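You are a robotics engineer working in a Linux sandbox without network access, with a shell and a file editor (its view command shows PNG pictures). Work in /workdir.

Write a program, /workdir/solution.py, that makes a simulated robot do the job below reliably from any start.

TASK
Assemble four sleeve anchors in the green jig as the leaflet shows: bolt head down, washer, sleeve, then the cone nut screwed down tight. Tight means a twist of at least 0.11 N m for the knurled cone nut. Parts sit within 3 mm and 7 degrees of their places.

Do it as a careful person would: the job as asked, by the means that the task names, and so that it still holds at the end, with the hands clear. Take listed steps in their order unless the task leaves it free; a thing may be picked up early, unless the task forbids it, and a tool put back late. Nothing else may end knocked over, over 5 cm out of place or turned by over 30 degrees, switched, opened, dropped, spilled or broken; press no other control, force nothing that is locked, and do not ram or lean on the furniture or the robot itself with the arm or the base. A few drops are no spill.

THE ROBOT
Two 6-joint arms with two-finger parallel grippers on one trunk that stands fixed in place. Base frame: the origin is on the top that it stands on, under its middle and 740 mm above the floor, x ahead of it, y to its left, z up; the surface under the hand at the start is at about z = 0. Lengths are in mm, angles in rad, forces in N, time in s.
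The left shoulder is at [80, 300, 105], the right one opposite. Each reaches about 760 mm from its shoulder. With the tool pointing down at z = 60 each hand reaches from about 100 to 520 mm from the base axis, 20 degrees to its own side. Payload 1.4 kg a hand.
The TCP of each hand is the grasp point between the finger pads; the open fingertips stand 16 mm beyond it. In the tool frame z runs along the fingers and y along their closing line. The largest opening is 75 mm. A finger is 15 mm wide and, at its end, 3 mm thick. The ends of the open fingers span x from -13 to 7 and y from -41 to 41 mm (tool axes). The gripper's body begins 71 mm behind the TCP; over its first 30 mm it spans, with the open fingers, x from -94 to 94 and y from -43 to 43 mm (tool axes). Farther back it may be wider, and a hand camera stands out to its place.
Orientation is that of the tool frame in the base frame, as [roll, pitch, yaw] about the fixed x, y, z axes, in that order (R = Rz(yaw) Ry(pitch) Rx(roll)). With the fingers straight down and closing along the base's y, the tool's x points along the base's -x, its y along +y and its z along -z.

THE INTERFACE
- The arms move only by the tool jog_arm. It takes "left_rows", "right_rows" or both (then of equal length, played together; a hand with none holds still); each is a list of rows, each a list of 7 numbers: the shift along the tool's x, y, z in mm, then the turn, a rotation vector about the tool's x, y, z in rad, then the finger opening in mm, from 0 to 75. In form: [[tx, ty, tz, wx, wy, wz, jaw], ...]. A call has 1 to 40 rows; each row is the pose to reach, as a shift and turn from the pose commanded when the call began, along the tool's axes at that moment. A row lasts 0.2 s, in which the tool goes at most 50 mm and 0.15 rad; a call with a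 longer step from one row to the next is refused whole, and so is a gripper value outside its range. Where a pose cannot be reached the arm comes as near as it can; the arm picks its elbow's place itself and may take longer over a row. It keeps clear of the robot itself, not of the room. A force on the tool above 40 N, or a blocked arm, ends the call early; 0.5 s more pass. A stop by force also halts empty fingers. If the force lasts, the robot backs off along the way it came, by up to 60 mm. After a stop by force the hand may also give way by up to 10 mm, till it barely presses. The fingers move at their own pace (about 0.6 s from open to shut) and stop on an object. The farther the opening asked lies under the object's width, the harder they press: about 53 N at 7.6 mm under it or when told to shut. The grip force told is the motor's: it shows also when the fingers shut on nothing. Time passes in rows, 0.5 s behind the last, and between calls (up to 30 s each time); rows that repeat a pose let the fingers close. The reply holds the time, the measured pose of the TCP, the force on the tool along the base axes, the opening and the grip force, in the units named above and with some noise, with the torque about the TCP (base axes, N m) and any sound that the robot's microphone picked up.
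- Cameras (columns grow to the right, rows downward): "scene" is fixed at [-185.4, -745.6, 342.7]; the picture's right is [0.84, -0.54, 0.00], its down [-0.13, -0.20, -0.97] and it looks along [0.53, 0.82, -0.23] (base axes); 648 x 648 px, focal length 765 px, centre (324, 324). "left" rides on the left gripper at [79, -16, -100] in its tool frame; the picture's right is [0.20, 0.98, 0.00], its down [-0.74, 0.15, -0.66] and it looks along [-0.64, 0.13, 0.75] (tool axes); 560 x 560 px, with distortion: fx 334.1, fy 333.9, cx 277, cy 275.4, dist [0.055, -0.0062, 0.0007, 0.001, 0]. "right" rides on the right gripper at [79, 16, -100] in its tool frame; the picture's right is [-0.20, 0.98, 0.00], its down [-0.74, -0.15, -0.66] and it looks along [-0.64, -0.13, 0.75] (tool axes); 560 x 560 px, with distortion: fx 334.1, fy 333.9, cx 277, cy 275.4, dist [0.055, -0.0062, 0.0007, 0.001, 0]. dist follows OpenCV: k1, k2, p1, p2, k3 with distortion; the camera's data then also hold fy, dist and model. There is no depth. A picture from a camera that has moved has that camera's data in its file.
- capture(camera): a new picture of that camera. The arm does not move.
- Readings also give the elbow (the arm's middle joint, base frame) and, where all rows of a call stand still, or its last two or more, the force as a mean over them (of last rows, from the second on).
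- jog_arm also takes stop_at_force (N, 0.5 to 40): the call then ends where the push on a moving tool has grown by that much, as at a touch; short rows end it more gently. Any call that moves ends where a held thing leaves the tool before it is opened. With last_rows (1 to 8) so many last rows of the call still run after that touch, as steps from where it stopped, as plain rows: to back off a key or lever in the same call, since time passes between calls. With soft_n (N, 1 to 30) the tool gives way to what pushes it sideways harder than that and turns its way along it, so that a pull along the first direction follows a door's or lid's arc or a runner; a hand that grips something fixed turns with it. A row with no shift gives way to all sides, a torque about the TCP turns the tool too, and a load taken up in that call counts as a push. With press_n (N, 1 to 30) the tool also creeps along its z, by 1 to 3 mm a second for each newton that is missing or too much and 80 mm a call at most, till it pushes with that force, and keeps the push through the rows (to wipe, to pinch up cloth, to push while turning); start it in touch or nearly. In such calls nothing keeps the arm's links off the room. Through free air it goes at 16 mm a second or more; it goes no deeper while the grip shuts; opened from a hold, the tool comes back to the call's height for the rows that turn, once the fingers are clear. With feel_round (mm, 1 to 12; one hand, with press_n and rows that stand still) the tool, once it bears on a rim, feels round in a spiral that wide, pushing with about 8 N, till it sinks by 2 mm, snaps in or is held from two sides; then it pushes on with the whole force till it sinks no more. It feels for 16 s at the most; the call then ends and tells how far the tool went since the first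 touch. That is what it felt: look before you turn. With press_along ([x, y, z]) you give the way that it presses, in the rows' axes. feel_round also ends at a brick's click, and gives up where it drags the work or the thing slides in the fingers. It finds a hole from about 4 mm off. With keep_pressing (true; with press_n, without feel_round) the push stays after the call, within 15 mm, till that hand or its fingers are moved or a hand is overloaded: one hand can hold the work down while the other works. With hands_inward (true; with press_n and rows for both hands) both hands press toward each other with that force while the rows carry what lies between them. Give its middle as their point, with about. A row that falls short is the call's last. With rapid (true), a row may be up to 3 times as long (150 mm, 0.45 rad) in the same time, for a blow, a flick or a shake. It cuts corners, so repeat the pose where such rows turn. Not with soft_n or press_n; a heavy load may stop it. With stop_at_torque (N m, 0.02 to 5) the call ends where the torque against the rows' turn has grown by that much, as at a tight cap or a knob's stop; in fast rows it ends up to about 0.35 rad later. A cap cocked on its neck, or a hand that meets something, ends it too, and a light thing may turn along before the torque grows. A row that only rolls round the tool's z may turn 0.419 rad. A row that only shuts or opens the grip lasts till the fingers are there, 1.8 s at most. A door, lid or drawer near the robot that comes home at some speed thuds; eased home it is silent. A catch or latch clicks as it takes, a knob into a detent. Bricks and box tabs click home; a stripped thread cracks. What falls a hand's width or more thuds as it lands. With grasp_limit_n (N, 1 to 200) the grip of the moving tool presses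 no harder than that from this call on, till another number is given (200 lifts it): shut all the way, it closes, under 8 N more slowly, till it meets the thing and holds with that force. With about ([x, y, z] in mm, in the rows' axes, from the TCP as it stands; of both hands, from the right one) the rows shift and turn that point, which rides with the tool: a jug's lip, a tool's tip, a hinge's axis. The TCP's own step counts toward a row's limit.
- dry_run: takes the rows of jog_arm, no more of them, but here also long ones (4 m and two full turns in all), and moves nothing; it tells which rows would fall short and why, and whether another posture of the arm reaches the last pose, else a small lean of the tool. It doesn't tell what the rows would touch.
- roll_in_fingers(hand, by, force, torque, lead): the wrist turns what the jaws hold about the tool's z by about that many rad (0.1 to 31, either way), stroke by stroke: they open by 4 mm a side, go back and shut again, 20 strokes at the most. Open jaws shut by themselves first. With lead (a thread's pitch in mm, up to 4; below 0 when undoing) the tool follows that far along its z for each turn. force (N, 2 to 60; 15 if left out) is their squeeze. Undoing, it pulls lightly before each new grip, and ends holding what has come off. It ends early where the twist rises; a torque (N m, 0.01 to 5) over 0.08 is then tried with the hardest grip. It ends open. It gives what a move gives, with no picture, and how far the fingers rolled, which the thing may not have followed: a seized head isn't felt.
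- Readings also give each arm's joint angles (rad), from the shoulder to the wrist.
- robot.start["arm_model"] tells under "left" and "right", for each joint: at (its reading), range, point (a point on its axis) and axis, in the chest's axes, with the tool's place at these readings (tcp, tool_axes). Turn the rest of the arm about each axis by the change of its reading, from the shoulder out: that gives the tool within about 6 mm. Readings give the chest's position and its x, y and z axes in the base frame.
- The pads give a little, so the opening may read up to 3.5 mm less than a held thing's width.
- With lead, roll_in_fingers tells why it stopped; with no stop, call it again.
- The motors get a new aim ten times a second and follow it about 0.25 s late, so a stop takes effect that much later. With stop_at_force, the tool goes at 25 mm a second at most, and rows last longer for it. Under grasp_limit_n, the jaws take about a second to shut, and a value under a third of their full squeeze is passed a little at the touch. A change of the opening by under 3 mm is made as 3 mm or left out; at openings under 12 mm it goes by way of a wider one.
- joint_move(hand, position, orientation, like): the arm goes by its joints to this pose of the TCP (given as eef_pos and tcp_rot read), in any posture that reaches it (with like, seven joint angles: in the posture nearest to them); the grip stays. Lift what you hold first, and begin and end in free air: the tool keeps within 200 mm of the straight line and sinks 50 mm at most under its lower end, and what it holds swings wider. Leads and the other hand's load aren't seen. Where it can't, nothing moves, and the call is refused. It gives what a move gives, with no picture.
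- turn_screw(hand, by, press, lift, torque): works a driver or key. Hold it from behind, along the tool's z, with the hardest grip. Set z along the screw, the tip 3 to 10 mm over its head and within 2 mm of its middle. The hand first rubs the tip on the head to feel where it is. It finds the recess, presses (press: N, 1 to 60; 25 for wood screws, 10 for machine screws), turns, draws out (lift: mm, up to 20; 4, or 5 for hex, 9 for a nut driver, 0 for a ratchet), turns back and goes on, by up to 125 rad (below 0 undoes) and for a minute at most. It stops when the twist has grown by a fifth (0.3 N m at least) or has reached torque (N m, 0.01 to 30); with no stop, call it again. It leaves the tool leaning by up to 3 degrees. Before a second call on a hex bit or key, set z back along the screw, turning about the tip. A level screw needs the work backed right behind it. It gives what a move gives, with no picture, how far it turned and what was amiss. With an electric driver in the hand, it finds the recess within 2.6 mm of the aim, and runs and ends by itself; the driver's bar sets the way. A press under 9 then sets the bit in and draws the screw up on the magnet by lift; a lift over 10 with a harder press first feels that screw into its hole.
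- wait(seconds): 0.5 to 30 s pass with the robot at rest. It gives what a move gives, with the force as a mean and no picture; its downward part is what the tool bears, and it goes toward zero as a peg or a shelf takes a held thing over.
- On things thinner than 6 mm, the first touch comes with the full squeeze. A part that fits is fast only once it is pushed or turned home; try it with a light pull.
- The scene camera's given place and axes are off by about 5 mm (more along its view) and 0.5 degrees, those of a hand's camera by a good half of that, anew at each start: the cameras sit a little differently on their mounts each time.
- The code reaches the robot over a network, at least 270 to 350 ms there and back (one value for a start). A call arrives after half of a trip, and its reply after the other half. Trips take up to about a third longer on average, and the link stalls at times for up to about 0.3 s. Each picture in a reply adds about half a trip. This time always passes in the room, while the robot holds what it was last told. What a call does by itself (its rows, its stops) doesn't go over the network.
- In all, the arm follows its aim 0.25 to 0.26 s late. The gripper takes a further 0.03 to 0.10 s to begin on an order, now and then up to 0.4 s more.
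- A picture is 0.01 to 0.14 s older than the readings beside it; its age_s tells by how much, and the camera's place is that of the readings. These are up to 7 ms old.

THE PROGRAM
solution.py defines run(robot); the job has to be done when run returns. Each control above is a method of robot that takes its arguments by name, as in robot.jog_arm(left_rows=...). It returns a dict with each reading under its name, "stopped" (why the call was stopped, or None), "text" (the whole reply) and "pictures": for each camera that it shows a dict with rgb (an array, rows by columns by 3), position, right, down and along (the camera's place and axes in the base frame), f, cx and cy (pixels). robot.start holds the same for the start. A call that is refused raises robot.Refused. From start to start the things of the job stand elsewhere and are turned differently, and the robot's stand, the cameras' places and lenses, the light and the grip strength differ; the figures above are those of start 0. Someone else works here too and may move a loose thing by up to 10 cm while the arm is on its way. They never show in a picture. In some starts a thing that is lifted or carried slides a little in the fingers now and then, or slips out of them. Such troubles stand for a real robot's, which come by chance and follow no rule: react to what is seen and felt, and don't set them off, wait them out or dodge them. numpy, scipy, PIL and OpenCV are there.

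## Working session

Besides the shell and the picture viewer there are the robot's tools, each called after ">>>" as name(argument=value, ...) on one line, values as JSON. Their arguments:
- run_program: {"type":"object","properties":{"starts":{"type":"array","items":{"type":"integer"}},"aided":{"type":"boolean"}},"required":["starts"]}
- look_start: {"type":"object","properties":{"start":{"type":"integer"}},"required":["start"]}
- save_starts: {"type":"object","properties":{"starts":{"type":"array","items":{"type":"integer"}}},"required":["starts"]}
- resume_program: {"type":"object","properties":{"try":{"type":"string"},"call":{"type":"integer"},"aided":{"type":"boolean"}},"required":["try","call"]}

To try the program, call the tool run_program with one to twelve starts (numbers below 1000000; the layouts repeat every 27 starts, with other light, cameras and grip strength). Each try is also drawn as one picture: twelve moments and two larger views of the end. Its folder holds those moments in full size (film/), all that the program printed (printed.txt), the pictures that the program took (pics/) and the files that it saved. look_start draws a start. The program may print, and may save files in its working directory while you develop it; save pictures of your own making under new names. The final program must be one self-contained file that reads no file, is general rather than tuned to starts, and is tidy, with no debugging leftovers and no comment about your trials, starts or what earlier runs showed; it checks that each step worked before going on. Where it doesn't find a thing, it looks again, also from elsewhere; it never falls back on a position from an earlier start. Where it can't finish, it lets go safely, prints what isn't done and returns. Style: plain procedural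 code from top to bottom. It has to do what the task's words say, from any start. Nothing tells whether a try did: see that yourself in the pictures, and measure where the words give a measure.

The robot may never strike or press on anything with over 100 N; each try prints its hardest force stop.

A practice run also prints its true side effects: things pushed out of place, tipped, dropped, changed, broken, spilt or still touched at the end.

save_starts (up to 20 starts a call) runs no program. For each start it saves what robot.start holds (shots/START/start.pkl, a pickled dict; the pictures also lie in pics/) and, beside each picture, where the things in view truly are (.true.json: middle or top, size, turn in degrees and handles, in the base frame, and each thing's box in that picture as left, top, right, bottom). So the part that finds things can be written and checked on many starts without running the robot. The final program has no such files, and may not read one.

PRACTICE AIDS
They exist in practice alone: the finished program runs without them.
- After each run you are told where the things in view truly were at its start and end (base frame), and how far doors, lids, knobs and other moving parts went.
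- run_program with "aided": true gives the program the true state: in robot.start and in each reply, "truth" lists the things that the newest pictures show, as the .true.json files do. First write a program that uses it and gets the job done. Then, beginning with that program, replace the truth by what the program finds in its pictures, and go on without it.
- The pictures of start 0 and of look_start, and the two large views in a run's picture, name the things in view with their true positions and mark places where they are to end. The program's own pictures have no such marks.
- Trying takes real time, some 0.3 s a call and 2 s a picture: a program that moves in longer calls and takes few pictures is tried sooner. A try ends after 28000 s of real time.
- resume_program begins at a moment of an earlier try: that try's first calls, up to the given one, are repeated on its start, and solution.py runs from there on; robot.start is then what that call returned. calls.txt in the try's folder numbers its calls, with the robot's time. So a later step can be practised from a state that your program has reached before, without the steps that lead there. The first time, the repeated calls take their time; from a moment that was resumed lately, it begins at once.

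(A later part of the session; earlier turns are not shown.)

```bash
cd /workdir && cat src/p1_base.py src/p2_vision.py
```

```text
"""Assemble four sleeve anchors in the green jig: bolts, washers, sleeves, then cone nuts.

Poses are 4 x 4 frames in the base frame, in mm. A part's frame has its origin in the middle of
its lower end and z along its axis. The arms' readings are off by millimetres and degrees, so every
picture of the jig and the two boards also corrects a model of each arm's errors.
"""
from itertools import product

import cv2
import numpy as np
from scipy.spatial import ConvexHull
from scipy.spatial.transform import Rotation

HANDS = ("left", "right")
SIDE = {"left": -1.0, "right": 1.0}
DEG = np.pi / 180
X, Y, Z = np.eye(3)
TALLEST = 112.0   # nothing of the job stands higher

arms = {}       # for each hand: its build, its last reading, the jaw order and the part it holds
world = {}      # the robot, the calibration, the fixtures and the parts that are known


# ---------------------------------------------------------------- frames

def unit(v):
    return v / np.maximum(np.linalg.norm(v, axis=-1, keepdims=True), 1e-9)


def rot(vector):
    vector = np.array(vector, float)
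    return Rotation.from_rotvec(vector.reshape(-1, 3)).as_matrix().reshape(vector.shape[:-1] + (3, 3))


def spin(axis, angle):
    return rot(np.asarray(angle, float)[..., None] * axis)


def rotvec(R):
    return Rotation.from_matrix(np.array(R).reshape(-1, 3, 3)).as_rotvec().reshape(R.shape[:-2] + (3,))


def frame(R=np.eye(3), p=(0, 0, 0)):
    p = np.asarray(p, float)
    T = np.zeros(np.broadcast_shapes(R.shape[:-2], p.shape[:-1]) + (4, 4))
    T[..., :3, :3], T[..., :3, 3], T[..., 3, 3] = R, p, 1
    return T


def inv(T):
    R = np.swapaxes(T[..., :3, :3], -1, -2)
    return frame(R, -(R @ T[..., :3, 3:])[..., 0])


def apply(T, points):
    """Points (n x 3) of the frame or frames T, in the outer frame."""
    return np.asarray(points, float) @ np.swapaxes(T[..., :3, :3], -1, -2) + T[..., None, :3, 3]


def local_points(T, points):
    return (points - T[:3, 3]) @ T[:3, :3]


def spot(T, point):
    return T[..., :3, :3] @ np.asarray(point, float) + T[..., :3, 3]


def shifted(T, by):
    return frame(T[..., :3, :3], T[..., :3, 3] + by)


def nudged(T, step, pivot):
    """T turned by step[3:6] about the pivot and shifted by step[:3], along the outer axes."""
    R = rot(step[..., 3:6])
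    return frame(R, pivot - (R @ pivot[..., None])[..., 0] + step[..., :3]) @ T


def gap(A, B):
    """The shift and the turn that lead from A to B."""
    turn = rotvec(B[..., :3, :3] @ np.swapaxes(A[..., :3, :3], -1, -2))
    return np.concatenate([B[..., :3, 3] - A[..., :3, 3], turn], -1)


def flat_pose(x, y, yaw, z=0.0):
    return frame(spin(Z, yaw), np.stack(np.broadcast_arrays(x, y, z), -1))


def wrap(angle, period=2 * np.pi):
    return (angle + period / 2) % period - period / 2


def grid(*axes):
    return np.stack(np.meshgrid(*axes, indexing="ij"), -1).reshape(-1, len(axes))


# ---------------------------------------------------------------- the arms and their errors

JOINTS = [0, 1, 3, 4, 5, 6]
CAMERA_MOUNT = {"left": frame(rot([-0.5992, -0.4879, 1.3038]), [78.7, -16.4, -100.2]),
                "right": frame(rot([-0.5144, -0.6326, 1.6897]), [78.7, 16.4, -100.2])}
LINK_WEIGHTS = np.array([1.2, 1.0, 0.45, 0.4, 0.7]) * 9.81e-3

# The calibration holds, for each arm, joint offsets, sag under load, play, the error of its foot and
# that of its camera; behind the two arms follow x, y and yaw of each fixture.
OFFSET, SAG, PLAY, FOOT, MOUNT = (slice(0, 6), slice(6, 10), slice(10, 12), slice(12, 18), slice(18, 24))
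ARM_MEAN = np.r_[np.zeros(6), np.array([0.05, 0.0, 0.3, 0.25, 0.15, 0.15]) * DEG, np.zeros(12)]
ARM_SPREAD = np.r_[np.array([0.9, 0.7, 0.8, 1.9, 1.9, 3.0, 0.04, 0.08, 0.15, 0.3, 0.1, 0.15]) * DEG,
                   5, 5, 2.5, np.array([0.7, 0.9, 0.2]) * DEG, 1.8, 1.8, 3.5, np.full(3, 0.2 * DEG)]
FIXTURES = ("jig", "rack", "board")
SLOT = {"left": np.arange(24), "right": np.arange(24, 48),
        "jig": np.arange(48, 51), "rack": np.arange(51, 54), "board": np.arange(54, 57)}


def set_up_arm(hand, start):
    """Link lengths and joint ranges, from the model that the robot gives of itself."""
    model = start["arm_model"][hand]
    at, points = np.array(model["at"])[JOINTS], np.array(model["point"])[JOINTS] + start["chest position"]
    axes, tool = np.array(model["axis"])[JOINTS], np.array(model["tool_axes"])
    tcp = np.array(model["tcp"]) + start["chest position"]
    centre = points[4] + axes[4] * ((points[3] - points[4]) @ axes[4])
    fore = points[3] - points[2]
    arms[hand] = dict(
        foot=np.r_[points[0, :2], points[1, 2]], neck=np.linalg.norm((points[1] - points[0])[:2]),
        upper=np.linalg.norm(points[2] - points[1]), fore=np.linalg.norm(fore),
        wrist=np.linalg.norm(centre - points[3]), tool=tool @ (tcp - centre) * [1, 0, 1],
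        crook=at[1] + at[2] - np.arctan2(fore @ np.cross(axes[1], Z), fore[2]),
        range=np.array(model["range"])[JOINTS], jaw=75.0, held=None, fix=np.eye(4), mounted=False, parked=False)


def chain(hand, q):
    """The tool's pose, and a point and the axis of each joint, for ideal joints at the angles q."""
    arm, side = arms[hand], SIDE[hand]
    swing = spin(Z, side * q[..., 0])
    shoulder = arm["foot"] + swing[..., 0] * arm["neck"]
    elbow = shoulder + (swing @ spin(Y, q[..., 1]))[..., 2] * arm["upper"]
    wrist = elbow + (swing @ spin(Y, q[..., 1] + q[..., 2] - arm["crook"]))[..., 2] * arm["fore"]
    bend = swing @ spin(Y, q[..., 1] + q[..., 2] + q[..., 3])
    centre = wrist + bend[..., 2] * arm["wrist"]
    R = bend @ spin(X, side * (q[..., 4] - np.pi / 2)) @ spin(Z, side * q[..., 5])
    points = np.stack([arm["foot"] + 0 * elbow, shoulder, elbow, wrist, centre, centre], -2)
    axes = np.stack([side * swing[..., 2]] + [swing[..., 1]] * 3 + [side * bend[..., 0], side * R[..., 2]], -2)
    return frame(R, centre + R @ arm["tool"]), points, axes


def ideal_angles(hand, T):
    """The joint angles of an ideal arm for the pose T, and by how many mm the pose is within its span."""
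    arm, side = arms[hand], SIDE[hand]
    centre = spot(T, -arm["tool"]) - arm["foot"]
    swing = np.arctan2(centre[..., 1], centre[..., 0])
    R = spin(Z, -swing) @ T[..., :3, :3]
    bend = np.arctan2(R[..., 0, 2], R[..., 2, 2]) % (2 * np.pi)
    out = np.hypot(centre[..., 0], centre[..., 1]) - arm["neck"] - arm["wrist"] * np.sin(bend)
    up = centre[..., 2] - arm["wrist"] * np.cos(bend)
    a, b, span = arm["upper"], arm["fore"], np.hypot(out, up)
    shoulder = np.arctan2(out, up) - np.arccos(np.clip((a * a + span ** 2 - b * b) / (2 * a * span), -1, 1))
    elbow = np.arccos(np.clip((span ** 2 - a * a - b * b) / (2 * a * b), -1, 1)) + arm["crook"]
    R = spin(Y, -bend) @ R
    yaw, roll = np.arctan2(-R[..., 1, 2], R[..., 2, 2]), np.arctan2(-R[..., 0, 1], R[..., 0, 0])
    q = [side * swing, shoulder, elbow, bend - shoulder - elbow, np.pi / 2 + side * yaw, side * roll]
    return np.stack(q, -1), a + b - span


def gravity_torques(hand, q):
    T, points, axes = chain(hand, q)
    masses = np.stack([points[..., 1:3, :].mean(-2), points[..., 2:4, :].mean(-2), points[..., 3:5, :].mean(-2),
                       points[..., 4, :], spot(T, [-40, 0, -85])], -2)
    lever = masses[..., None, :, :] - points[..., 1:5, None, :]
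    moment = axes[..., 1:5, None, 1] * lever[..., 0] - axes[..., 1:5, None, 0] * lever[..., 1]
    return (moment * LINK_WEIGHTS * np.triu(np.ones((4, 5)))).sum(-1)


def joint_errors(hand, q, error):
    torque = gravity_torques(hand, q)
    off = error[..., OFFSET] + np.zeros_like(q)
    off[..., 1:5] += error[..., SAG] * torque
    off[..., 3:5] += error[..., PLAY] * np.tanh(torque[..., 2:] / 0.1)
    return off


def foot_error(hand, error):
    return nudged(np.eye(4), error[..., FOOT], arms[hand]["foot"] * [1, 1, 0.6])


def arm_error(hand):
    return world["state"][SLOT[hand]]


def modelled_pose(hand, q, error):
    return foot_error(hand, error) @ chain(hand, q + joint_errors(hand, q, error))[0]


def camera_mount(hand, error):
    return CAMERA_MOUNT[hand] @ nudged(np.eye(4), error[..., MOUNT], np.zeros(3))


def true_pose(hand, q=None):
    """Where the tool truly is: the error model, and what the last picture showed beyond it."""
    return modelled_pose(hand, arms[hand]["q"] if q is None else q, arm_error(hand)) @ arms[hand]["fix"]


def motor_angles(hand, T):
    """The readings at which the tool truly stands at T, and how far inside the joints' ranges they lie."""
    error, limits = arm_error(hand), arms[hand]["range"]
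    q, slack = ideal_angles(hand, inv(foot_error(hand, error)) @ T @ inv(arms[hand]["fix"]))
    q = q - joint_errors(hand, q - error[OFFSET], error)
    room = np.minimum(q - limits[:, 0], limits[:, 1] - q).min(-1)
    return q, np.minimum(room, (slack - 8) / 150)


def note_reading(reply):
    for hand in HANDS:
        read = frame(Rotation.from_euler("xyz", reply[hand + "_tcp_rot"]).as_matrix(), reply[hand + "_eef_pos"])
        arms[hand].update(read=read, q=ideal_angles(hand, read)[0], opening=reply[hand + "_opening"],
                          force=np.array(reply[hand + "_contact_force"]),
                          torque=np.array(reply[hand + "_ft_torque"]))
    return reply


def set_up(robot):
    world.update(robot=robot, state=np.r_[ARM_MEAN, ARM_MEAN, np.zeros(9)], found=set(), leaflet=None, parts=[],
                 ceiling=TALLEST, hints=[], mistaken=[], troubles=0, gone=0, random=np.random.default_rng(1),
                 spread=np.diag(np.r_[ARM_SPREAD, ARM_SPREAD, np.ones(9)] ** 2))
    for hand in HANDS:
        set_up_arm(hand, robot.start)
    note_reading(robot.start)
    for arm in arms.values():
        arm["aim"] = arm["read"]


# ---------------------------------------------------------------- shapes
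# A shape has straight edges, rings and round walls that show in pictures, and convex solids that hide them.

def solid(corners):
    corners = np.array(corners, float)
    middle = corners.mean(0)
    return dict(planes=np.unique(np.round(ConvexHull(corners).equations, 5), axis=0), corners=corners,
                middle=middle, radius=np.linalg.norm(corners - middle, axis=1).max())


def polygon(radius, z, sides, x=0.0, y=0.0, phase=0.0):
    angle = phase + np.arange(sides) * 2 * np.pi / sides
    return np.c_[x + radius * np.cos(angle), y + radius * np.sin(angle), np.full(sides, z)]


def hexagon(across, z, x=0.0):
    return polygon(across / np.sqrt(3), z, 6, x, phase=30 * DEG)


def rectangle(length, width, z, y=0.0):
    return np.array([[1, 1, 0], [-1, 1, 0], [-1, -1, 0], [1, -1, 0]]) * [length / 2, width / 2, 0] + [0, y, z]


def edge(a, b, step):
    """Points along a straight edge, each with its direction."""
    a, b = np.array(a, float), np.array(b, float)
    count = max(int(np.linalg.norm(b - a) / step), 1)
    share = np.linspace(0, 1, count + 2)[1:-1, None]
    return np.c_[a + share * (b - a), np.tile(unit(b - a), (count, 1))]


def loop(corners, step):
    return np.vstack([edge(a, b, step) for a, b in zip(corners, np.roll(corners, -1, 0))])


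def ring(radius, z, count, x=0.0, y=0.0):
    return np.c_[polygon(radius, z, count, x, y), polygon(1, 0, count, phase=np.pi / 2)]


def turned(profile, x=0.0, y=0.0):
    return solid(np.vstack([polygon(radius, z, 16, x, y) for radius, z in profile]))


def slab(length, width, low, high, y=0.0, step=5.0):
    under, over = rectangle(length, width, low, y), rectangle(length, width, high, y)
    return [loop(under, step), loop(over, step)], solid(np.vstack([under, over]))


def shape(edges, solids, walls=(), dark=False):
    return dict(edges=np.vstack(edges), solids=solids, walls=walls, dark=dark)


LEAN = 20 * DEG
SOCKETS = (-75.0, -25.0, 25.0, 75.0)
PEGS = (-85.5, -28.5, 28.5, 85.5)
DIM = dict(jl=209.05, jw=68.9, j0=2.95, j1=19.75, floor=20.55, rim=28.0,
           rl=230., rw=120., r0=2.6, r1=11.7, bl=220.4, bw=39.9, b0=12., b1=28., by=32., hole=12.,
           sl=229.3, sw=118.7, s0=1.7, s1=12., pr=4.9, pt=3.9, p1=30.5, p2=17.7, py=31.8,
           head=8., af=19., shank=6., neck=79., tip=4.6, top=80.4,
           wr=14.82, wb=6.53, w0=0.4, w1=4., sr=8.85, sb=6.53, sl0=0., sl1=57.9, se=8.8,
           n0=7.43, n1=9.17, nk=8., nb=6.13, nz0=0., nz1=20.1, nb0=6.5)


def make_shapes(d):
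    edges, plate = slab(d["jl"], d["jw"], d["j0"], d["j1"])
    solids = [plate]
    for x in SOCKETS:
        loops = [hexagon(32.2, d["rim"], x), hexagon(32.2, d["floor"], x),
                 hexagon(22.45, d["rim"], x), hexagon(19.7, d["floor"], x)]
        edges += [loop(corners, 3.2) for corners in loops]
        solids += [solid(np.vstack([corners[[k - 1, k]] for corners in loops])) for k in range(6)]
    jig = shape(edges, solids, dark=True)

    edges, plate = slab(d["rl"], d["rw"], d["r0"], d["r1"])
    more, bar = slab(d["bl"], d["bw"], d["b0"], d["b1"], d["by"])
    rack = shape(edges + more + [ring(d["hole"], d["b1"], 20, x, 32) for x in PEGS], [plate, bar], dark=True)

    edges, plate = slab(d["sl"], d["sw"], d["s0"], d["s1"])
    pegs = [(x, y, top) for x in PEGS for y, top in ((d["py"], d["p1"]), (-d["py"], d["p2"]))]
    board = shape(edges + [ring(d["pt"], top, 10, x, y) for x, y, top in pegs],
                  [plate] + [turned([(d["pr"], 12), (d["pr"], top - 1), (d["pt"], top)], x, y) for x, y, top in pegs],
                  [(x, y, d["pr"], 13, d["pr"], top - 1, 3) for x, y, top in pegs], dark=True)

    under, over = hexagon(d["af"], 0), hexagon(d["af"], d["head"])
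    bolt = shape([loop(under, 2.1), loop(over, 2.1), ring(d["tip"], d["top"], 20)]
                 + [edge(a, b, 2.5) for a, b in zip(under, over)],
                 [solid(np.vstack([under, over])), turned([(d["shank"], 8), (d["shank"], d["neck"]), (d["tip"], d["top"])])],
                 [(0, 0, d["shank"], 12, d["shank"], 77, 22)])
    washer = shape([ring(d["wr"], d["w0"], 36), ring(d["wr"], d["w1"], 36), ring(d["wb"], 4, 18), ring(d["wb"], 0, 18)],
                   [turned([(d["wr"], 0), (d["wr"], 4)])])
    sleeve = shape([ring(radius, z, 24) for radius in (d["se"], d["sb"]) for z in (d["sl0"], d["sl1"])],
                   [turned([(d["sr"] - 0.2, d["sl0"]), (d["sr"] - 0.2, d["sl1"])])], [(0, 0, d["sr"], 2, d["sr"], 56, 20)])
    nut = shape([ring(d["n0"], d["nz0"], 24), ring(d["nb0"], d["nz0"], 18), ring(d["n1"], d["nz1"], 26), ring(d["nb"], d["nz1"], 20)],
                [turned([(d["n0"], d["nz0"]), (d["n1"], d["nk"]), (d["n1"], d["nz1"])])],
                [(0, 0, d["n0"], d["nz0"], d["n1"], d["nk"], 6), (0, 0, d["n1"], d["nk"], d["n1"], d["nz1"], 8)])
    return dict(jig=jig, rack=rack, board=board, bolt=bolt, washer=washer, sleeve=sleeve, nut=nut)


SHAPES = make_shapes(DIM)

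# Cuts through a finger: z, then x of its back and its front, then y of its inner and its outer face.
FINGER = np.array([[15.3, -6.5, 6.3, 0, 3], [-12, -30, 6, 1, 7.6], [-40, -55, 7, 2, 19.2], [-66, -92, 8, 2, 31]])
FINGER_EDGES = np.vstack([edge([5.67, 3.15, 13.63], [5.86, 7.55, -11.89], 2), edge([5.86, 7.55, -11.89], [6.08, 19.1, -40], 2.2),
                          edge([-6.79, -0.33, 14.42], [-55.11, 2.5, -40], 4.5), edge([6.51, 0.51, 16.43], [-6.79, -0.33, 14.42], 4),
                          edge([5.67, 3.15, 13.63], [6.51, 0.51, 16.43], 3)])


def gripper_solids(opening, grow):
    solids = [solid(grid([-95, 22], [-75, 75], [-100, -64]))]
    for sign in (1, -1):
        cuts = [grid([back - grow, front + grow], sign * (opening / 2 + np.array([inner - grow, outer + grow])),
                     [z + grow * (z > 0)]) for z, back, front, inner, outer in FINGER]
        solids += [solid(np.vstack(cuts[:2])), solid(np.vstack(cuts[1:]))]
    return solids


def fixture_pose(name):
    return flat_pose(*world["state"][SLOT[name]])


def hidden(points, eye, solids):
    """Which points the solids hide from the eye."""
    length = np.linalg.norm(eye - points, axis=1)
    way, out = unit(eye - points), np.zeros(len(points), bool)
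    for body in solids:
        near = np.flatnonzero(np.linalg.norm(np.cross(body["middle"] - points, way), axis=1) < body["radius"])
        if len(near):
            planes = body["planes"]
            rate = way[near] @ planes[:, :3].T
            rate = np.where(np.abs(rate) < 1e-9, 1e-9, rate)
            cut = -(points[near] @ planes[:, :3].T + planes[:, 3] + 0.05) / rate
            enter = np.maximum(np.where(rate < 0, cut, -1e9).max(1), 0.6)
            out[near] |= enter < np.minimum(np.where(rate > 0, cut, 1e9).min(1), length[near])
    return out


def contour(form, eye):
    """The edges of a shape, and the outlines of its round walls as seen from the eye."""
    edges = [form["edges"]]
    for x, y, r0, z0, r1, z1, count in form["walls"]:
        slope, away = (r1 - r0) / (z1 - z0), np.hypot(eye[0] - x, eye[1] - y)
        share = (r0 + slope * (eye[2] - z0)) / max(away, 1e-6)
        if abs(share) < 0.95:
            for sign in (1, -1):
                angle = np.arctan2(eye[1] - y, eye[0] - x) + sign * np.arccos(share)
                out = np.array([np.cos(angle), np.sin(angle), 0])
                a, b = out * r0 + [x, y, z0], out * r1 + [x, y, z1]
                edges.append(edge(a, b, np.linalg.norm(b - a) / (count + 0.5)))
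    return np.vstack(edges)


# ---------------------------------------------------------------- pictures

def project(view, points):
    """Pixels of points that are given in the camera's frame."""
    depth = np.maximum(points[..., 2], 1.0)
    x, y = np.clip(points[..., 0] / depth, -1.6, 1.6), np.clip(points[..., 1] / depth, -1.6, 1.6)
    k1, k2, p1, p2, k3 = view["dist"]
    r = x * x + y * y
    scale = 1 + r * (k1 + r * (k2 + r * k3))
    return np.stack([view["f"] * (x * scale + 2 * p1 * x * y + p2 * (r + 2 * x * x)) + view["cx"],
                     view["fy"] * (y * scale + p1 * (r + 2 * y * y) + 2 * p2 * x * y) + view["cy"]], -1)


def in_picture(view, points, pixels, border=4):
    size = np.array(view["rgb"].shape[1::-1])
    return (points[..., 2] > 20) & (pixels > border).all(-1) & (pixels < size - 1 - border).all(-1)


def sample(image, pixels):
    flat = pixels.reshape(-1, 2).astype(np.float32)
    padded = np.vstack([flat, np.zeros((-len(flat) % 1024 or 1024 * (len(flat) == 0), 2), np.float32)])
    values = cv2.remap(image, padded.reshape(-1, 1024, 2), None, cv2.INTER_LINEAR, borderMode=cv2.BORDER_REPLICATE)
    return values.reshape((-1,) + image.shape[2:])[:len(flat)].reshape(pixels.shape[:-1] + image.shape[2:])


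def make_view(hand, picture):
    """A picture, with the arm's state and with what is needed to measure in it."""
    rgb = np.asarray(picture["rgb"])
    view = dict(hand=hand, rgb=rgb, f=picture["f"], fy=picture.get("fy", picture["f"]), cx=picture["cx"], cy=picture["cy"],
                dist=picture.get("dist", np.zeros(5)), q=arms[hand]["q"], opening=arms[hand]["opening"],
                held=arms[hand]["held"], tone=cv2.GaussianBlur(np.sqrt(rgb.astype(np.float32) + 8) * 16, (0, 0), 0.6))
    view["gripper"] = gripper_solids(view["opening"], 0.9)
    view["mount"] = camera_mount(hand, arm_error(hand))
    view["pose"] = true_pose(hand) @ view["mount"]
    return view


def visible_edges(view, form, T, screens):
    """The edges of a shape at T (in the camera's frame) that show: points, pixels and normals.

    screens lists (solids, pose in the camera's frame) of all else that may be in the way.
    """
    eye = inv(T)[:3, 3]
    edges = contour(form, eye)
    points = apply(T, edges[:, :3])
    pixels = project(view, points)
    along = project(view, points + 0.5 * edges[:, 3:] @ T[:3, :3].T) - pixels
    keep = in_picture(view, points, pixels) & (np.linalg.norm(along, axis=1) > 0.12)
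    for solids, pose in [(form["solids"], T)] + screens:
        if keep.any():
            back = inv(pose)
            keep[keep] = ~hidden(apply(back, points[keep]), back[:3, 3], solids)
    return edges[keep, :3], pixels[keep], unit(along[keep])[:, ::-1] * [1, -1]


def nearest_edges(image, pixels, normals, reach, rising=False):
    """How far along each normal the picture has an edge (with rising: from dark to light), and how strong it is."""
    steps = np.arange(-reach - 1.5, reach + 1.51, 0.5)
    line = pixels[:, None] + steps[None, :, None] * normals[:, None]
    profile = sum(sample(image, line + k * (normals[:, ::-1] * [1, -1])[:, None]) for k in (-1, 0, 1)) / 3
    slope = profile[:, 3:] - profile[:, :-3]
    slope = (slope[:, 1:] + slope[:, :-1]) / 2
    slope, steps = np.linalg.norm(np.maximum(slope, 0) if rising else slope, axis=2), steps[2:-2]
    peak = (slope[:, 1:-1] >= slope[:, :-2]) & (slope[:, 1:-1] > slope[:, 2:])
    best = np.argmax(peak * slope[:, 1:-1] ** (0.5 if reach <= 3.5 else 1) * np.exp(-(steps[1:-1] / reach) ** 2), 1) + 1
    row = np.arange(len(pixels))
    a, b, c = slope[row, best - 1], slope[row, best], slope[row, best + 1]
    found = peak[row, best - 1]
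    return np.where(found, steps[best] + 0.25 * (a - c) / np.minimum(a - 2 * b + c, -1e-6), reach), b * found


def rays(view, pixels):
    """The directions of pixels in the camera's frame."""
    K = np.array([[view["f"], 0, view["cx"]], [0, view["fy"], view["cy"]], [0, 0, 1]])
    flat = cv2.undistortPoints(np.array(pixels, float).reshape(-1, 1, 2), K, np.array(view["dist"], float))[:, 0]
    return unit(np.c_[flat, np.ones(len(flat))])


def covers(view, solids, T, pixels):
    """Which pixels the solids at T (in the camera's frame) cover."""
    return hidden(local_points(T, rays(view, pixels) * 2000), inv(T)[:3, 3], solids)


def match_edges(view, form, T, screens, reach):
    """Pair a shape's edges with the picture's. From afar only its outline is paired, which can't be mistaken."""
    points, pixels, normals = visible_edges(view, form, T, screens)
    if reach > 3.5 and len(points):
        behind, ahead = (covers(view, form["solids"], T, pixels + side * normals) for side in (-1.5, 1.5))
        points, pixels, normals = (a[~(behind & ahead)] for a in (points, pixels, normals * (1 - 2 * ahead[:, None])))
    offset, strength = nearest_edges(view["tone"], pixels, normals, reach, reach > 3.5 and form["dark"])
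    weight = np.clip(strength / 12, 0, 1) ** 2
    return dict(points=points, seen=pixels + offset[:, None] * normals, normals=normals, weight=weight,
                good=np.clip(strength / 9, 0, 1) * np.exp(-0.5 * (offset / 0.8) ** 2))


def edge_equations(view, match, pose_of, guess, reach):
    """Normal equations for the unknowns behind pose_of, which gives a shape's pose in the camera's frame."""
    poses = pose_of(guess + np.vstack([0 * guess, np.eye(len(guess)) * 1e-4]))
    miss = ((match["seen"] - project(view, apply(poses, match["points"]))) * match["normals"]).sum(-1)
    rate = (miss[0] - miss[1:]) / 1e-4
    weight = match["weight"] / (1 + (miss[0] / max(reach / 4, 0.45)) ** 2) ** (1 if reach > 2 else 2) / max(reach / 2, 1)
    return rate * weight @ rate.T, rate @ (weight * miss[0])


def solve_edges(terms, spread, reaches, guess=None):
    """Fit unknowns with the prior covariance spread to edges. Each term is (view, shape, pose_of, screens).

    Gives the unknowns, their covariance and the last matches.
    """
    prior = np.linalg.inv(spread)
    guess = np.zeros(len(spread)) if guess is None else guess
    for reach in reaches:
        matches = [match_edges(view, form, pose_of(guess), screens, reach) for view, form, pose_of, screens in terms]
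        for _ in range(2):
            H, b = prior.copy(), -prior @ guess
            for (view, _, pose_of, _), match in zip(terms, matches):
                if len(match["points"]):
                    more, pull = edge_equations(view, match, pose_of, guess, reach)
                    H, b = H + more, b + pull
            guess = guess + np.linalg.solve(H, b)
    return guess, np.linalg.inv(H), matches


def quality(matches):
    good = np.concatenate([match["good"] for match in matches])
    return good.sum() / (len(good) + 6)


def edge_strength(view, pixels, normals):
    """How steeply the picture changes at some pixels, along some directions."""
    if "slopes" not in view:
        soft = cv2.GaussianBlur(view["tone"], (0, 0), 1.2)
        view["slopes"] = [cv2.Sobel(soft, -1, *way) / 8 for way in ((1, 0), (0, 1))]
    across = sum(sample(slope, pixels) * normals[..., k, None] for k, slope in enumerate(view["slopes"]))
    return np.sqrt(np.einsum("...c,...c", across, across))


def outline_scores(view, form, poses, typical, screens):
    """How well the picture's edges follow a shape at each of many poses near the typical one."""
    points, _, normals = visible_edges(view, form, typical, screens)
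    return np.sqrt(edge_strength(view, project(view, apply(poses, points)), normals)).sum(-1) / (len(points) + 6)


def best_fit(terms, spread, reaches, guess=None, rounds=3):
    """As solve_edges, but a fit that is only fair is tried again from the likeliest poses around it."""
    prior = np.linalg.inv(spread)

    def merit(fit):
        return sum(match["good"].sum() for match in fit[2]) - 0.3 * fit[0] @ prior @ fit[0]

    best = solve_edges(terms, spread, reaches, guess)
    for _ in range(rounds):
        if not 0.36 < quality(best[2]) < 0.8:
            break
        count = sum(len(match["good"]) for match in best[2])
        scatter = np.linalg.inv((np.linalg.inv(best[1]) - prior) * len(spread) ** 0.5 / count / 4 + prior)
        starts = best[0] + world["random"].normal(size=(400, len(spread))) @ np.linalg.cholesky((scatter + scatter.T) / 2).T
        scores = sum(outline_scores(view, form, pose_of(starts), pose_of(best[0]), screens) for view, form, pose_of, screens in terms)
        fit = max((solve_edges(terms, spread, (3.4, 2.4, 1.6, 1.6), start) for start in starts[np.argsort(-scores)[:2]]), key=merit)
        if merit(fit) < merit(best) + 0.02 * count and quality(best[2]) > 0.66:
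            break
        best = max(best, fit, key=merit)
    return best


def screens_for(view, camera, skip=None):
    """The gripper, the parts and the fixtures, but for skip, as they stand in the camera's frame."""
    tool = inv(view["mount"])
    screens = [(view["gripper"], tool)]
    if view["held"] is not None and view["held"] is not skip:
        screens.append((SHAPES[view["held"]["kind"]]["solids"], tool @ view["held"]["grip"]))
    if camera is not None:
        screens += [(SHAPES[part["kind"]]["solids"], inv(camera) @ part["pose"]) for part in world["parts"]
                    if part is not skip and part["pose"] is not None]
        screens += [(SHAPES[name]["solids"], inv(camera) @ fixture_pose(name)) for name in FIXTURES
                    if name in world["found"] and name != skip]
    return screens
```

```bash
cd /workdir && cat src/p2b_locate.py
```

```text
# ---------------------------------------------------------------- calibration from pictures

JITTER = np.diag(np.r_[np.full(3, 0.3), np.full(3, 0.13 * DEG), np.full(9, 1e-4)] ** 2)
PLATES = {"jig": (210, 70, 14), "rack": (230, 120, 9), "board": (230, 120, 9)}


def absorb(rate, prior, step, posterior):
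    """Kalman update from a fit whose unknowns depend on the calibration by rate. Parts follow their fixtures."""
    gain = world["spread"] @ rate.T @ np.linalg.inv(prior)
    before = {name: fixture_pose(name) for name in world["found"]}
    world["state"] = world["state"] + gain @ step
    for part in world["parts"]:
        if part["pose"] is not None:
            nearest = min(before, key=lambda name: np.linalg.norm(before[name][:2, 3] - part["pose"][:2, 3]))
            nearest = nearest if part["socket"] is None else "jig"
            part["pose"] = fixture_pose(nearest) @ inv(before[nearest]) @ part["pose"]
    spread = world["spread"] - gain @ (prior - posterior) @ gain.T
    world["spread"] = (spread + spread.T) / 2


def calibrate_mount(view):
    """Find how the camera sits on the gripper, from the outlines of the open fingers."""
    hand, edges = view["hand"], []
    for sign in (1, -1):
        finger = (FINGER_EDGES + [0, view["opening"] / 2, 0, 0, 0, 0]) * [1, sign, 1, 1, sign, 1]
        inner_face_shows = view["opening"] / 2 - sign * CAMERA_MOUNT[hand][1, 3] > 20
        edges.append(finger[(FINGER_EDGES[:, 0] > 5) | inner_face_shows])
    form, slots = shape(edges, []), SLOT[hand][MOUNT]
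    mount = camera_mount(hand, arm_error(hand))

    def pose_of(step):
        return inv(mount @ nudged(np.eye(4), step, np.zeros(3)))

    shifts = np.pad(grid(*[np.arange(-8, 8.1)] * 3), ((0, 0), (0, 3)))
    shifts = shifts[(np.abs(shifts[:, :3]) <= 3.5 * np.sqrt(np.diag(world["spread"]))[slots[:3]]).all(1)]
    guess = shifts[outline_scores(view, form, pose_of(shifts), pose_of(np.zeros(6)), []).argmax()]
    rate = np.eye(len(world["state"]))[slots]
    prior = rate @ world["spread"] @ rate.T + np.diag(np.r_[np.full(3, 0.15), np.full(3, 1e-4)] ** 2)
    step, posterior, matches = solve_edges([(view, form, pose_of, [])], prior, (3, 2, 1.6, 1.6), guess)
    if quality(matches) > 0.35:
        absorb(rate, prior, step, posterior)
    return quality(matches) > 0.35


def modelled_camera(view, state):
    error = state[..., SLOT[view["hand"]]]
    return modelled_pose(view["hand"], view["q"], error) @ camera_mount(view["hand"], error)


def camera_prior(view):
    """The camera's pose by the calibration, and how its errors and the fixtures' depend on that."""
    count = len(world["state"])
    camera = modelled_camera(view, world["state"])
    rate = np.vstack([gap(camera, modelled_camera(view, world["state"] + np.eye(count) * 1e-5)).T / 1e-5, np.eye(count)[48:]])
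    return camera, rate, rate @ world["spread"] @ rate.T + JITTER


def fixture_term(view, name, camera, centre=0.0):
    """The unknowns are the errors of the camera's pose and of the fixtures' places, counted from centre."""
    place, slots = world["state"][SLOT[name]], SLOT[name] - 42

    def pose_of(step):
        step = step + centre
        return inv(nudged(camera, step, camera[:3, 3])) @ flat_pose(*np.moveaxis(place + step[..., slots], -1, 0))

    return view, SHAPES[name], pose_of, screens_for(view, camera, name)


def reaches_from(pixels):
    widest = np.clip(pixels, 2.6, 20)
    return [*np.geomspace(widest, 1.6, int(np.log(widest / 1.6) / 0.45) + 2), 1.6]


def doubt_in_pixels(term, prior):
    """How many points of a term's edges show, and how far they may lie from where they are expected."""
    view, form, pose_of, screens = term
    points = visible_edges(view, form, pose_of(np.zeros(len(prior))), screens)[0]
    if len(points) == 0:
        return 0, 0.0
    steps = np.vstack([np.zeros(len(prior)), np.linalg.cholesky(prior).T * 1e-3])
    pixels = project(view, apply(pose_of(steps), points[::5]))
    return len(points), np.median(np.sqrt(((pixels[1:] - pixels[0]) ** 2).sum((0, 2)))) * 1e3


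def clear_of(view, screens):
    """Where some solids, each with its pose in the camera's frame, leave a picture free."""
    rows, columns = view["rgb"].shape[:2]
    far = rays(view, grid(np.arange(1.5, columns, 4), np.arange(1.5, rows, 4))) * 2000
    covered = np.zeros(len(far), bool)
    for solids, pose in screens:
        covered |= hidden(local_points(pose, far), inv(pose)[:3, 3], solids)
    covered = cv2.dilate(covered.reshape(columns // 4, -1).T.astype(np.float32), np.ones((3, 3)))
    return 1 - cv2.resize(covered, (columns, rows))


def free_pixels(view):
    """Where the gripper and what it holds leave the picture free."""
    if "free" not in view:
        view["free"] = clear_of(view, screens_for(view, None))
    return view["free"]


def colour_maps(view):
    """Logarithms: brightness, how green (as against purple), and how blue (as against orange)."""
    red, green, blue = np.moveaxis(np.log(cv2.GaussianBlur(view["rgb"].astype(np.float32), (0, 0), 1.0) + 6), 2, 0)
    return np.dstack([(red + green + blue) / 3, 2 * green - red - blue, blue - red])


def seen_at(view, camera, points):
    """The colours that the picture has at points of the room, and which of these show."""
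    local = local_points(camera, points)
    pixels = project(view, local)
    return sample(colour_maps(view), pixels), in_picture(view, local, pixels, 1) & (sample(free_pixels(view), pixels) > 0.9)


def plate_guesses(view, name, camera):
    """The likeliest places (x, y, yaw) of a fixture's plate, from its rim in a top view of the table."""
    length, width, height = PLATES[name]
    steps = np.arange(-420, 421, 3.0)
    points = np.c_[grid(steps, steps) + camera[:2, 3], np.full(len(steps) ** 2, height)]
    colours, shows = seen_at(view, camera, points)
    shows &= np.linalg.norm(points[:, :2] - camera[:2, 3], axis=1) < 2 * camera[2, 3]
    if world["leaflet"] is not None:
        shows &= local_points(world["leaflet"], points)[:, 0] < 0
    unlike = (colours @ ([0.3, -1, -0.5] if name == "jig" else [1, 1.5, 0])).reshape(len(steps), -1).astype(np.float32)
    slopes = np.array([cv2.Sobel(unlike, -1, *way) / 8 for way in ((0, 1), (1, 0))])
    slopes *= cv2.erode(shows.reshape(unlike.shape).astype(np.float32), np.ones((3, 3))) / (np.hypot(*slopes) + 0.05)
    cells, guesses = grid(*[np.arange(-147, 148, 3.0)] * 2), []
    for yaw in np.arange(0, np.pi, 3 * DEG):
        axes = spin(Z, yaw)[:2, :2]
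        outside = np.abs(cells @ axes) - [length / 2, width / 2]
        rim = np.exp(-0.5 * (outside / 3.5) ** 2) * (outside[:, ::-1] < 0) * np.sign(cells @ axes) * [1.4, 1]
        score = 0
        for axis, weights in zip(axes.T, rim.T):
            across = np.tensordot(axis, slopes, 1) ** 3 / ((slopes ** 2).sum(0) + 1e-6)
            score += cv2.filter2D(across.astype(np.float32), -1, weights.reshape(99, 99).astype(np.float32),
                                  borderType=cv2.BORDER_CONSTANT)
        guesses.append((score.max() / np.abs(rim).sum(), *points[score.argmax(), :2], yaw))
    chosen = []
    for score, *place in sorted(guesses, reverse=True):
        apart = [np.hypot(*np.subtract(place, other)[:2]) > 25 or abs(wrap(place[2] - other[2], np.pi)) > 0.25 for other in chosen]
        if score > 0.1 and all(apart):
            chosen.append(np.array(place))
    return chosen[:3]


def search_fixture(view, names, camera, fit):
    """Look all over the picture for one of some fixtures that have the same plate, given the fit so far.

    Gives its name, the unknowns of its fit and whether enough of it shows to place it anew; or None.
    """
    best, found = 0.5, None
    for place in plate_guesses(view, names[0], nudged(camera, fit["step"], camera[:3, 3])):
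        if best > 0.76 or any(np.linalg.norm(place[:2] - world["state"][SLOT[other]][:2]) < 80 for other in fit["names"]):
            continue
        for name, turn in [(name, turn) for name in names for turn in (0, np.pi)][:1 if "jig" in names else 4]:
            slots, loose, centre = SLOT[name] - 42, fit["posterior"].copy(), fit["step"].copy()
            loose[slots], loose[:, slots] = 0, 0
            loose[slots, slots] = np.array([60, 60, 0.5]) ** 2
            centre[slots] = place + [0, 0, turn] - world["state"][SLOT[name]]
            centre[slots[2]] = wrap(centre[slots[2]], np.pi if name == "jig" else 2 * np.pi)
            step, _, (match,) = best_fit([fixture_term(view, name, camera, centre)], loose, reaches_from(20))
            rim = match["points"][match["good"] > 0.4, :2] / PLATES[name][:2] * 2
            ends, sides = ((rim > 0.97).sum(0) >= 4) * 1 + ((rim < -0.97).sum(0) >= 4)
            if quality([match]) > best:
                best = quality([match])
                found = name, centre + step, best > 0.72 and ends > 0 and ends + sides >= (4 if name == "board" else 2 + (best < 0.78))
    return found


def fit_fixtures(view, names, camera, prior, guess):
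    """Fit the named fixtures together. Gives None unless the picture bears them all out."""
    step, posterior, matches = solve_edges([fixture_term(view, name, camera) for name in names], prior, (2.4, 1.6, 1.6), guess)
    qualities = [quality([match]) for match in matches]
    if min(qualities) > 0.45 and step @ np.linalg.solve(prior, step) < 60:
        return dict(names=names, step=step, posterior=posterior, qualities=qualities)
    return None


def locate(view, search=False, learn=True):
    """Fit the camera and the fixtures to a picture; with learn, correct the calibration by it.

    With search, fixtures that are unknown or not where they were are looked for all over the picture.
    """
    hand = view["hand"]
    view["mount"] = camera_mount(hand, arm_error(hand))
    camera, rate, prior = camera_prior(view)
    fit, due = dict(names=[], step=np.zeros(len(prior)), posterior=prior, qualities=[]), []
    shown = {name: doubt_in_pixels(fixture_term(view, name, camera), prior) for name in sorted(world["found"])}
    for name in sorted(shown, key=lambda name: -shown[name][0] / (shown[name][1] + 2)):
        term = fixture_term(view, name, camera, fit["step"])
        count, doubt = doubt_in_pixels(term, fit["posterior"])
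        if count >= (25 if fit["names"] else 50):
            due.append(name)
            step, _, matches = best_fit([term], fit["posterior"], reaches_from(2.5 * doubt))
            if quality(matches) > np.interp(doubt, [1.5, 4, 12], [0.45, 0.66, 0.76]):
                fit = fit_fixtures(view, fit["names"] + [name], camera, prior, fit["step"] + step) or fit
    for alike in (("jig",), ("rack", "board")) if search else ():
        found = None if all(name in fit["names"] for name in alike) else search_fixture(view, alike, camera, fit)
        if found is None or found[0] in fit["names"]:
            continue
        (name, step, sure), slots = found, SLOT[found[0]] - 42
        tried = fit_fixtures(view, fit["names"] + [name], camera, prior, step) if name in world["found"] else None
        if tried is not None and tried["qualities"][-1] > 0.68:
            fit = tried
        elif sure:
            place_fixture(name, world["state"][SLOT[name]] + step[slots])
            camera, rate, prior = camera_prior(view)
            step[slots] = 0
            fit = fit_fixtures(view, fit["names"] + [name], camera, prior, step) or dict(names=[], step=0 * step, posterior=prior)
        else:
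            world["hints"].append((world["state"][SLOT[name]] + step[slots])[:2])
    view.update(pose=nudged(camera, fit["step"], camera[:3, 3]), fixtures=fit["names"],
                missed=[name for name in due if name not in fit["names"]])
    if learn:
        absorb(rate, prior, fit["step"], fit["posterior"])
        view["mount"] = camera_mount(hand, arm_error(hand))
        arms[hand]["fix"] = inv(modelled_pose(hand, view["q"], arm_error(hand))) @ view["pose"] @ inv(view["mount"])
    return fit


def loosen(shift):
    """Allow for the fixtures having been nudged."""
    world["spread"][48:, 48:] += np.diag(np.tile([shift, shift, shift / 100], 3) ** 2)


def place_fixture(name, place):
    """Note where a fixture now stands. What was on it has gone along."""
    slots, before = SLOT[name], fixture_pose(name)
    world["state"][slots] = place
    for part in world["parts"]:
        if part["pose"] is not None and (np.abs(local_points(before, part["pose"][:3, 3])[:2]) * 2 < PLATES[name][:2]).all():
            part["pose"] = fixture_pose(name) @ inv(before) @ part["pose"]
    world["spread"][slots], world["spread"][:, slots] = 0, 0
    world["spread"][slots, slots] = np.array([60, 60, 0.5]) ** 2
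    world["found"].add(name)



def find_leaflet(views):
    """Find the leaflet's stand: paper on its face, and wood before it and beside it."""
    slope, across, up = spin(Y, LEAN), np.linspace(-195, 195, 27), np.linspace(5, 130, 9)
    paper = np.vstack([grid([0], across, [3, 9, 25, 60]), grid([0], [-204, -195, 195, 204], up)]) @ slope.T
    wood = np.vstack([grid([-3, -9, -20], across, [0]), grid([0], [-225, -216, 216, 225], up) @ slope.T])
    points, signs = np.vstack([paper, wood]), np.r_[np.ones(len(paper)), -np.ones(len(wood))]
    maps = [np.clip((colour_maps(view)[..., 2] + 0.24) / 0.08, -1, 1) * (view["rgb"].min(2) < 235) * free_pixels(view) for view in views]
    place, scatter = np.array([430.0, 0, 0]), np.array([70, 220, 0.25])
    for count in (6000, 2500, 1500, 800, 500, 300, 300):
        places = place + np.vstack([np.zeros(3), world["random"].normal(size=(count - 1, 3))]) * scatter
        scores, room = np.zeros(count), apply(flat_pose(*places.T), points)
        for view, paperness in zip(views, maps):
            local = local_points(view["pose"], room)
            pixels = project(view, local)
            near = np.linalg.norm(local, axis=-1) < 2 * view["pose"][2, 3]
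            scores += (sample(paperness.astype(np.float32), pixels) * in_picture(view, local, pixels) * near) @ signs
        place, scatter = places[scores.argmax()], scatter * [0.48, 0.42, 0.52]
    if scores.max() > 100:
        world["leaflet"] = flat_pose(*place)
    return scores.max()
```

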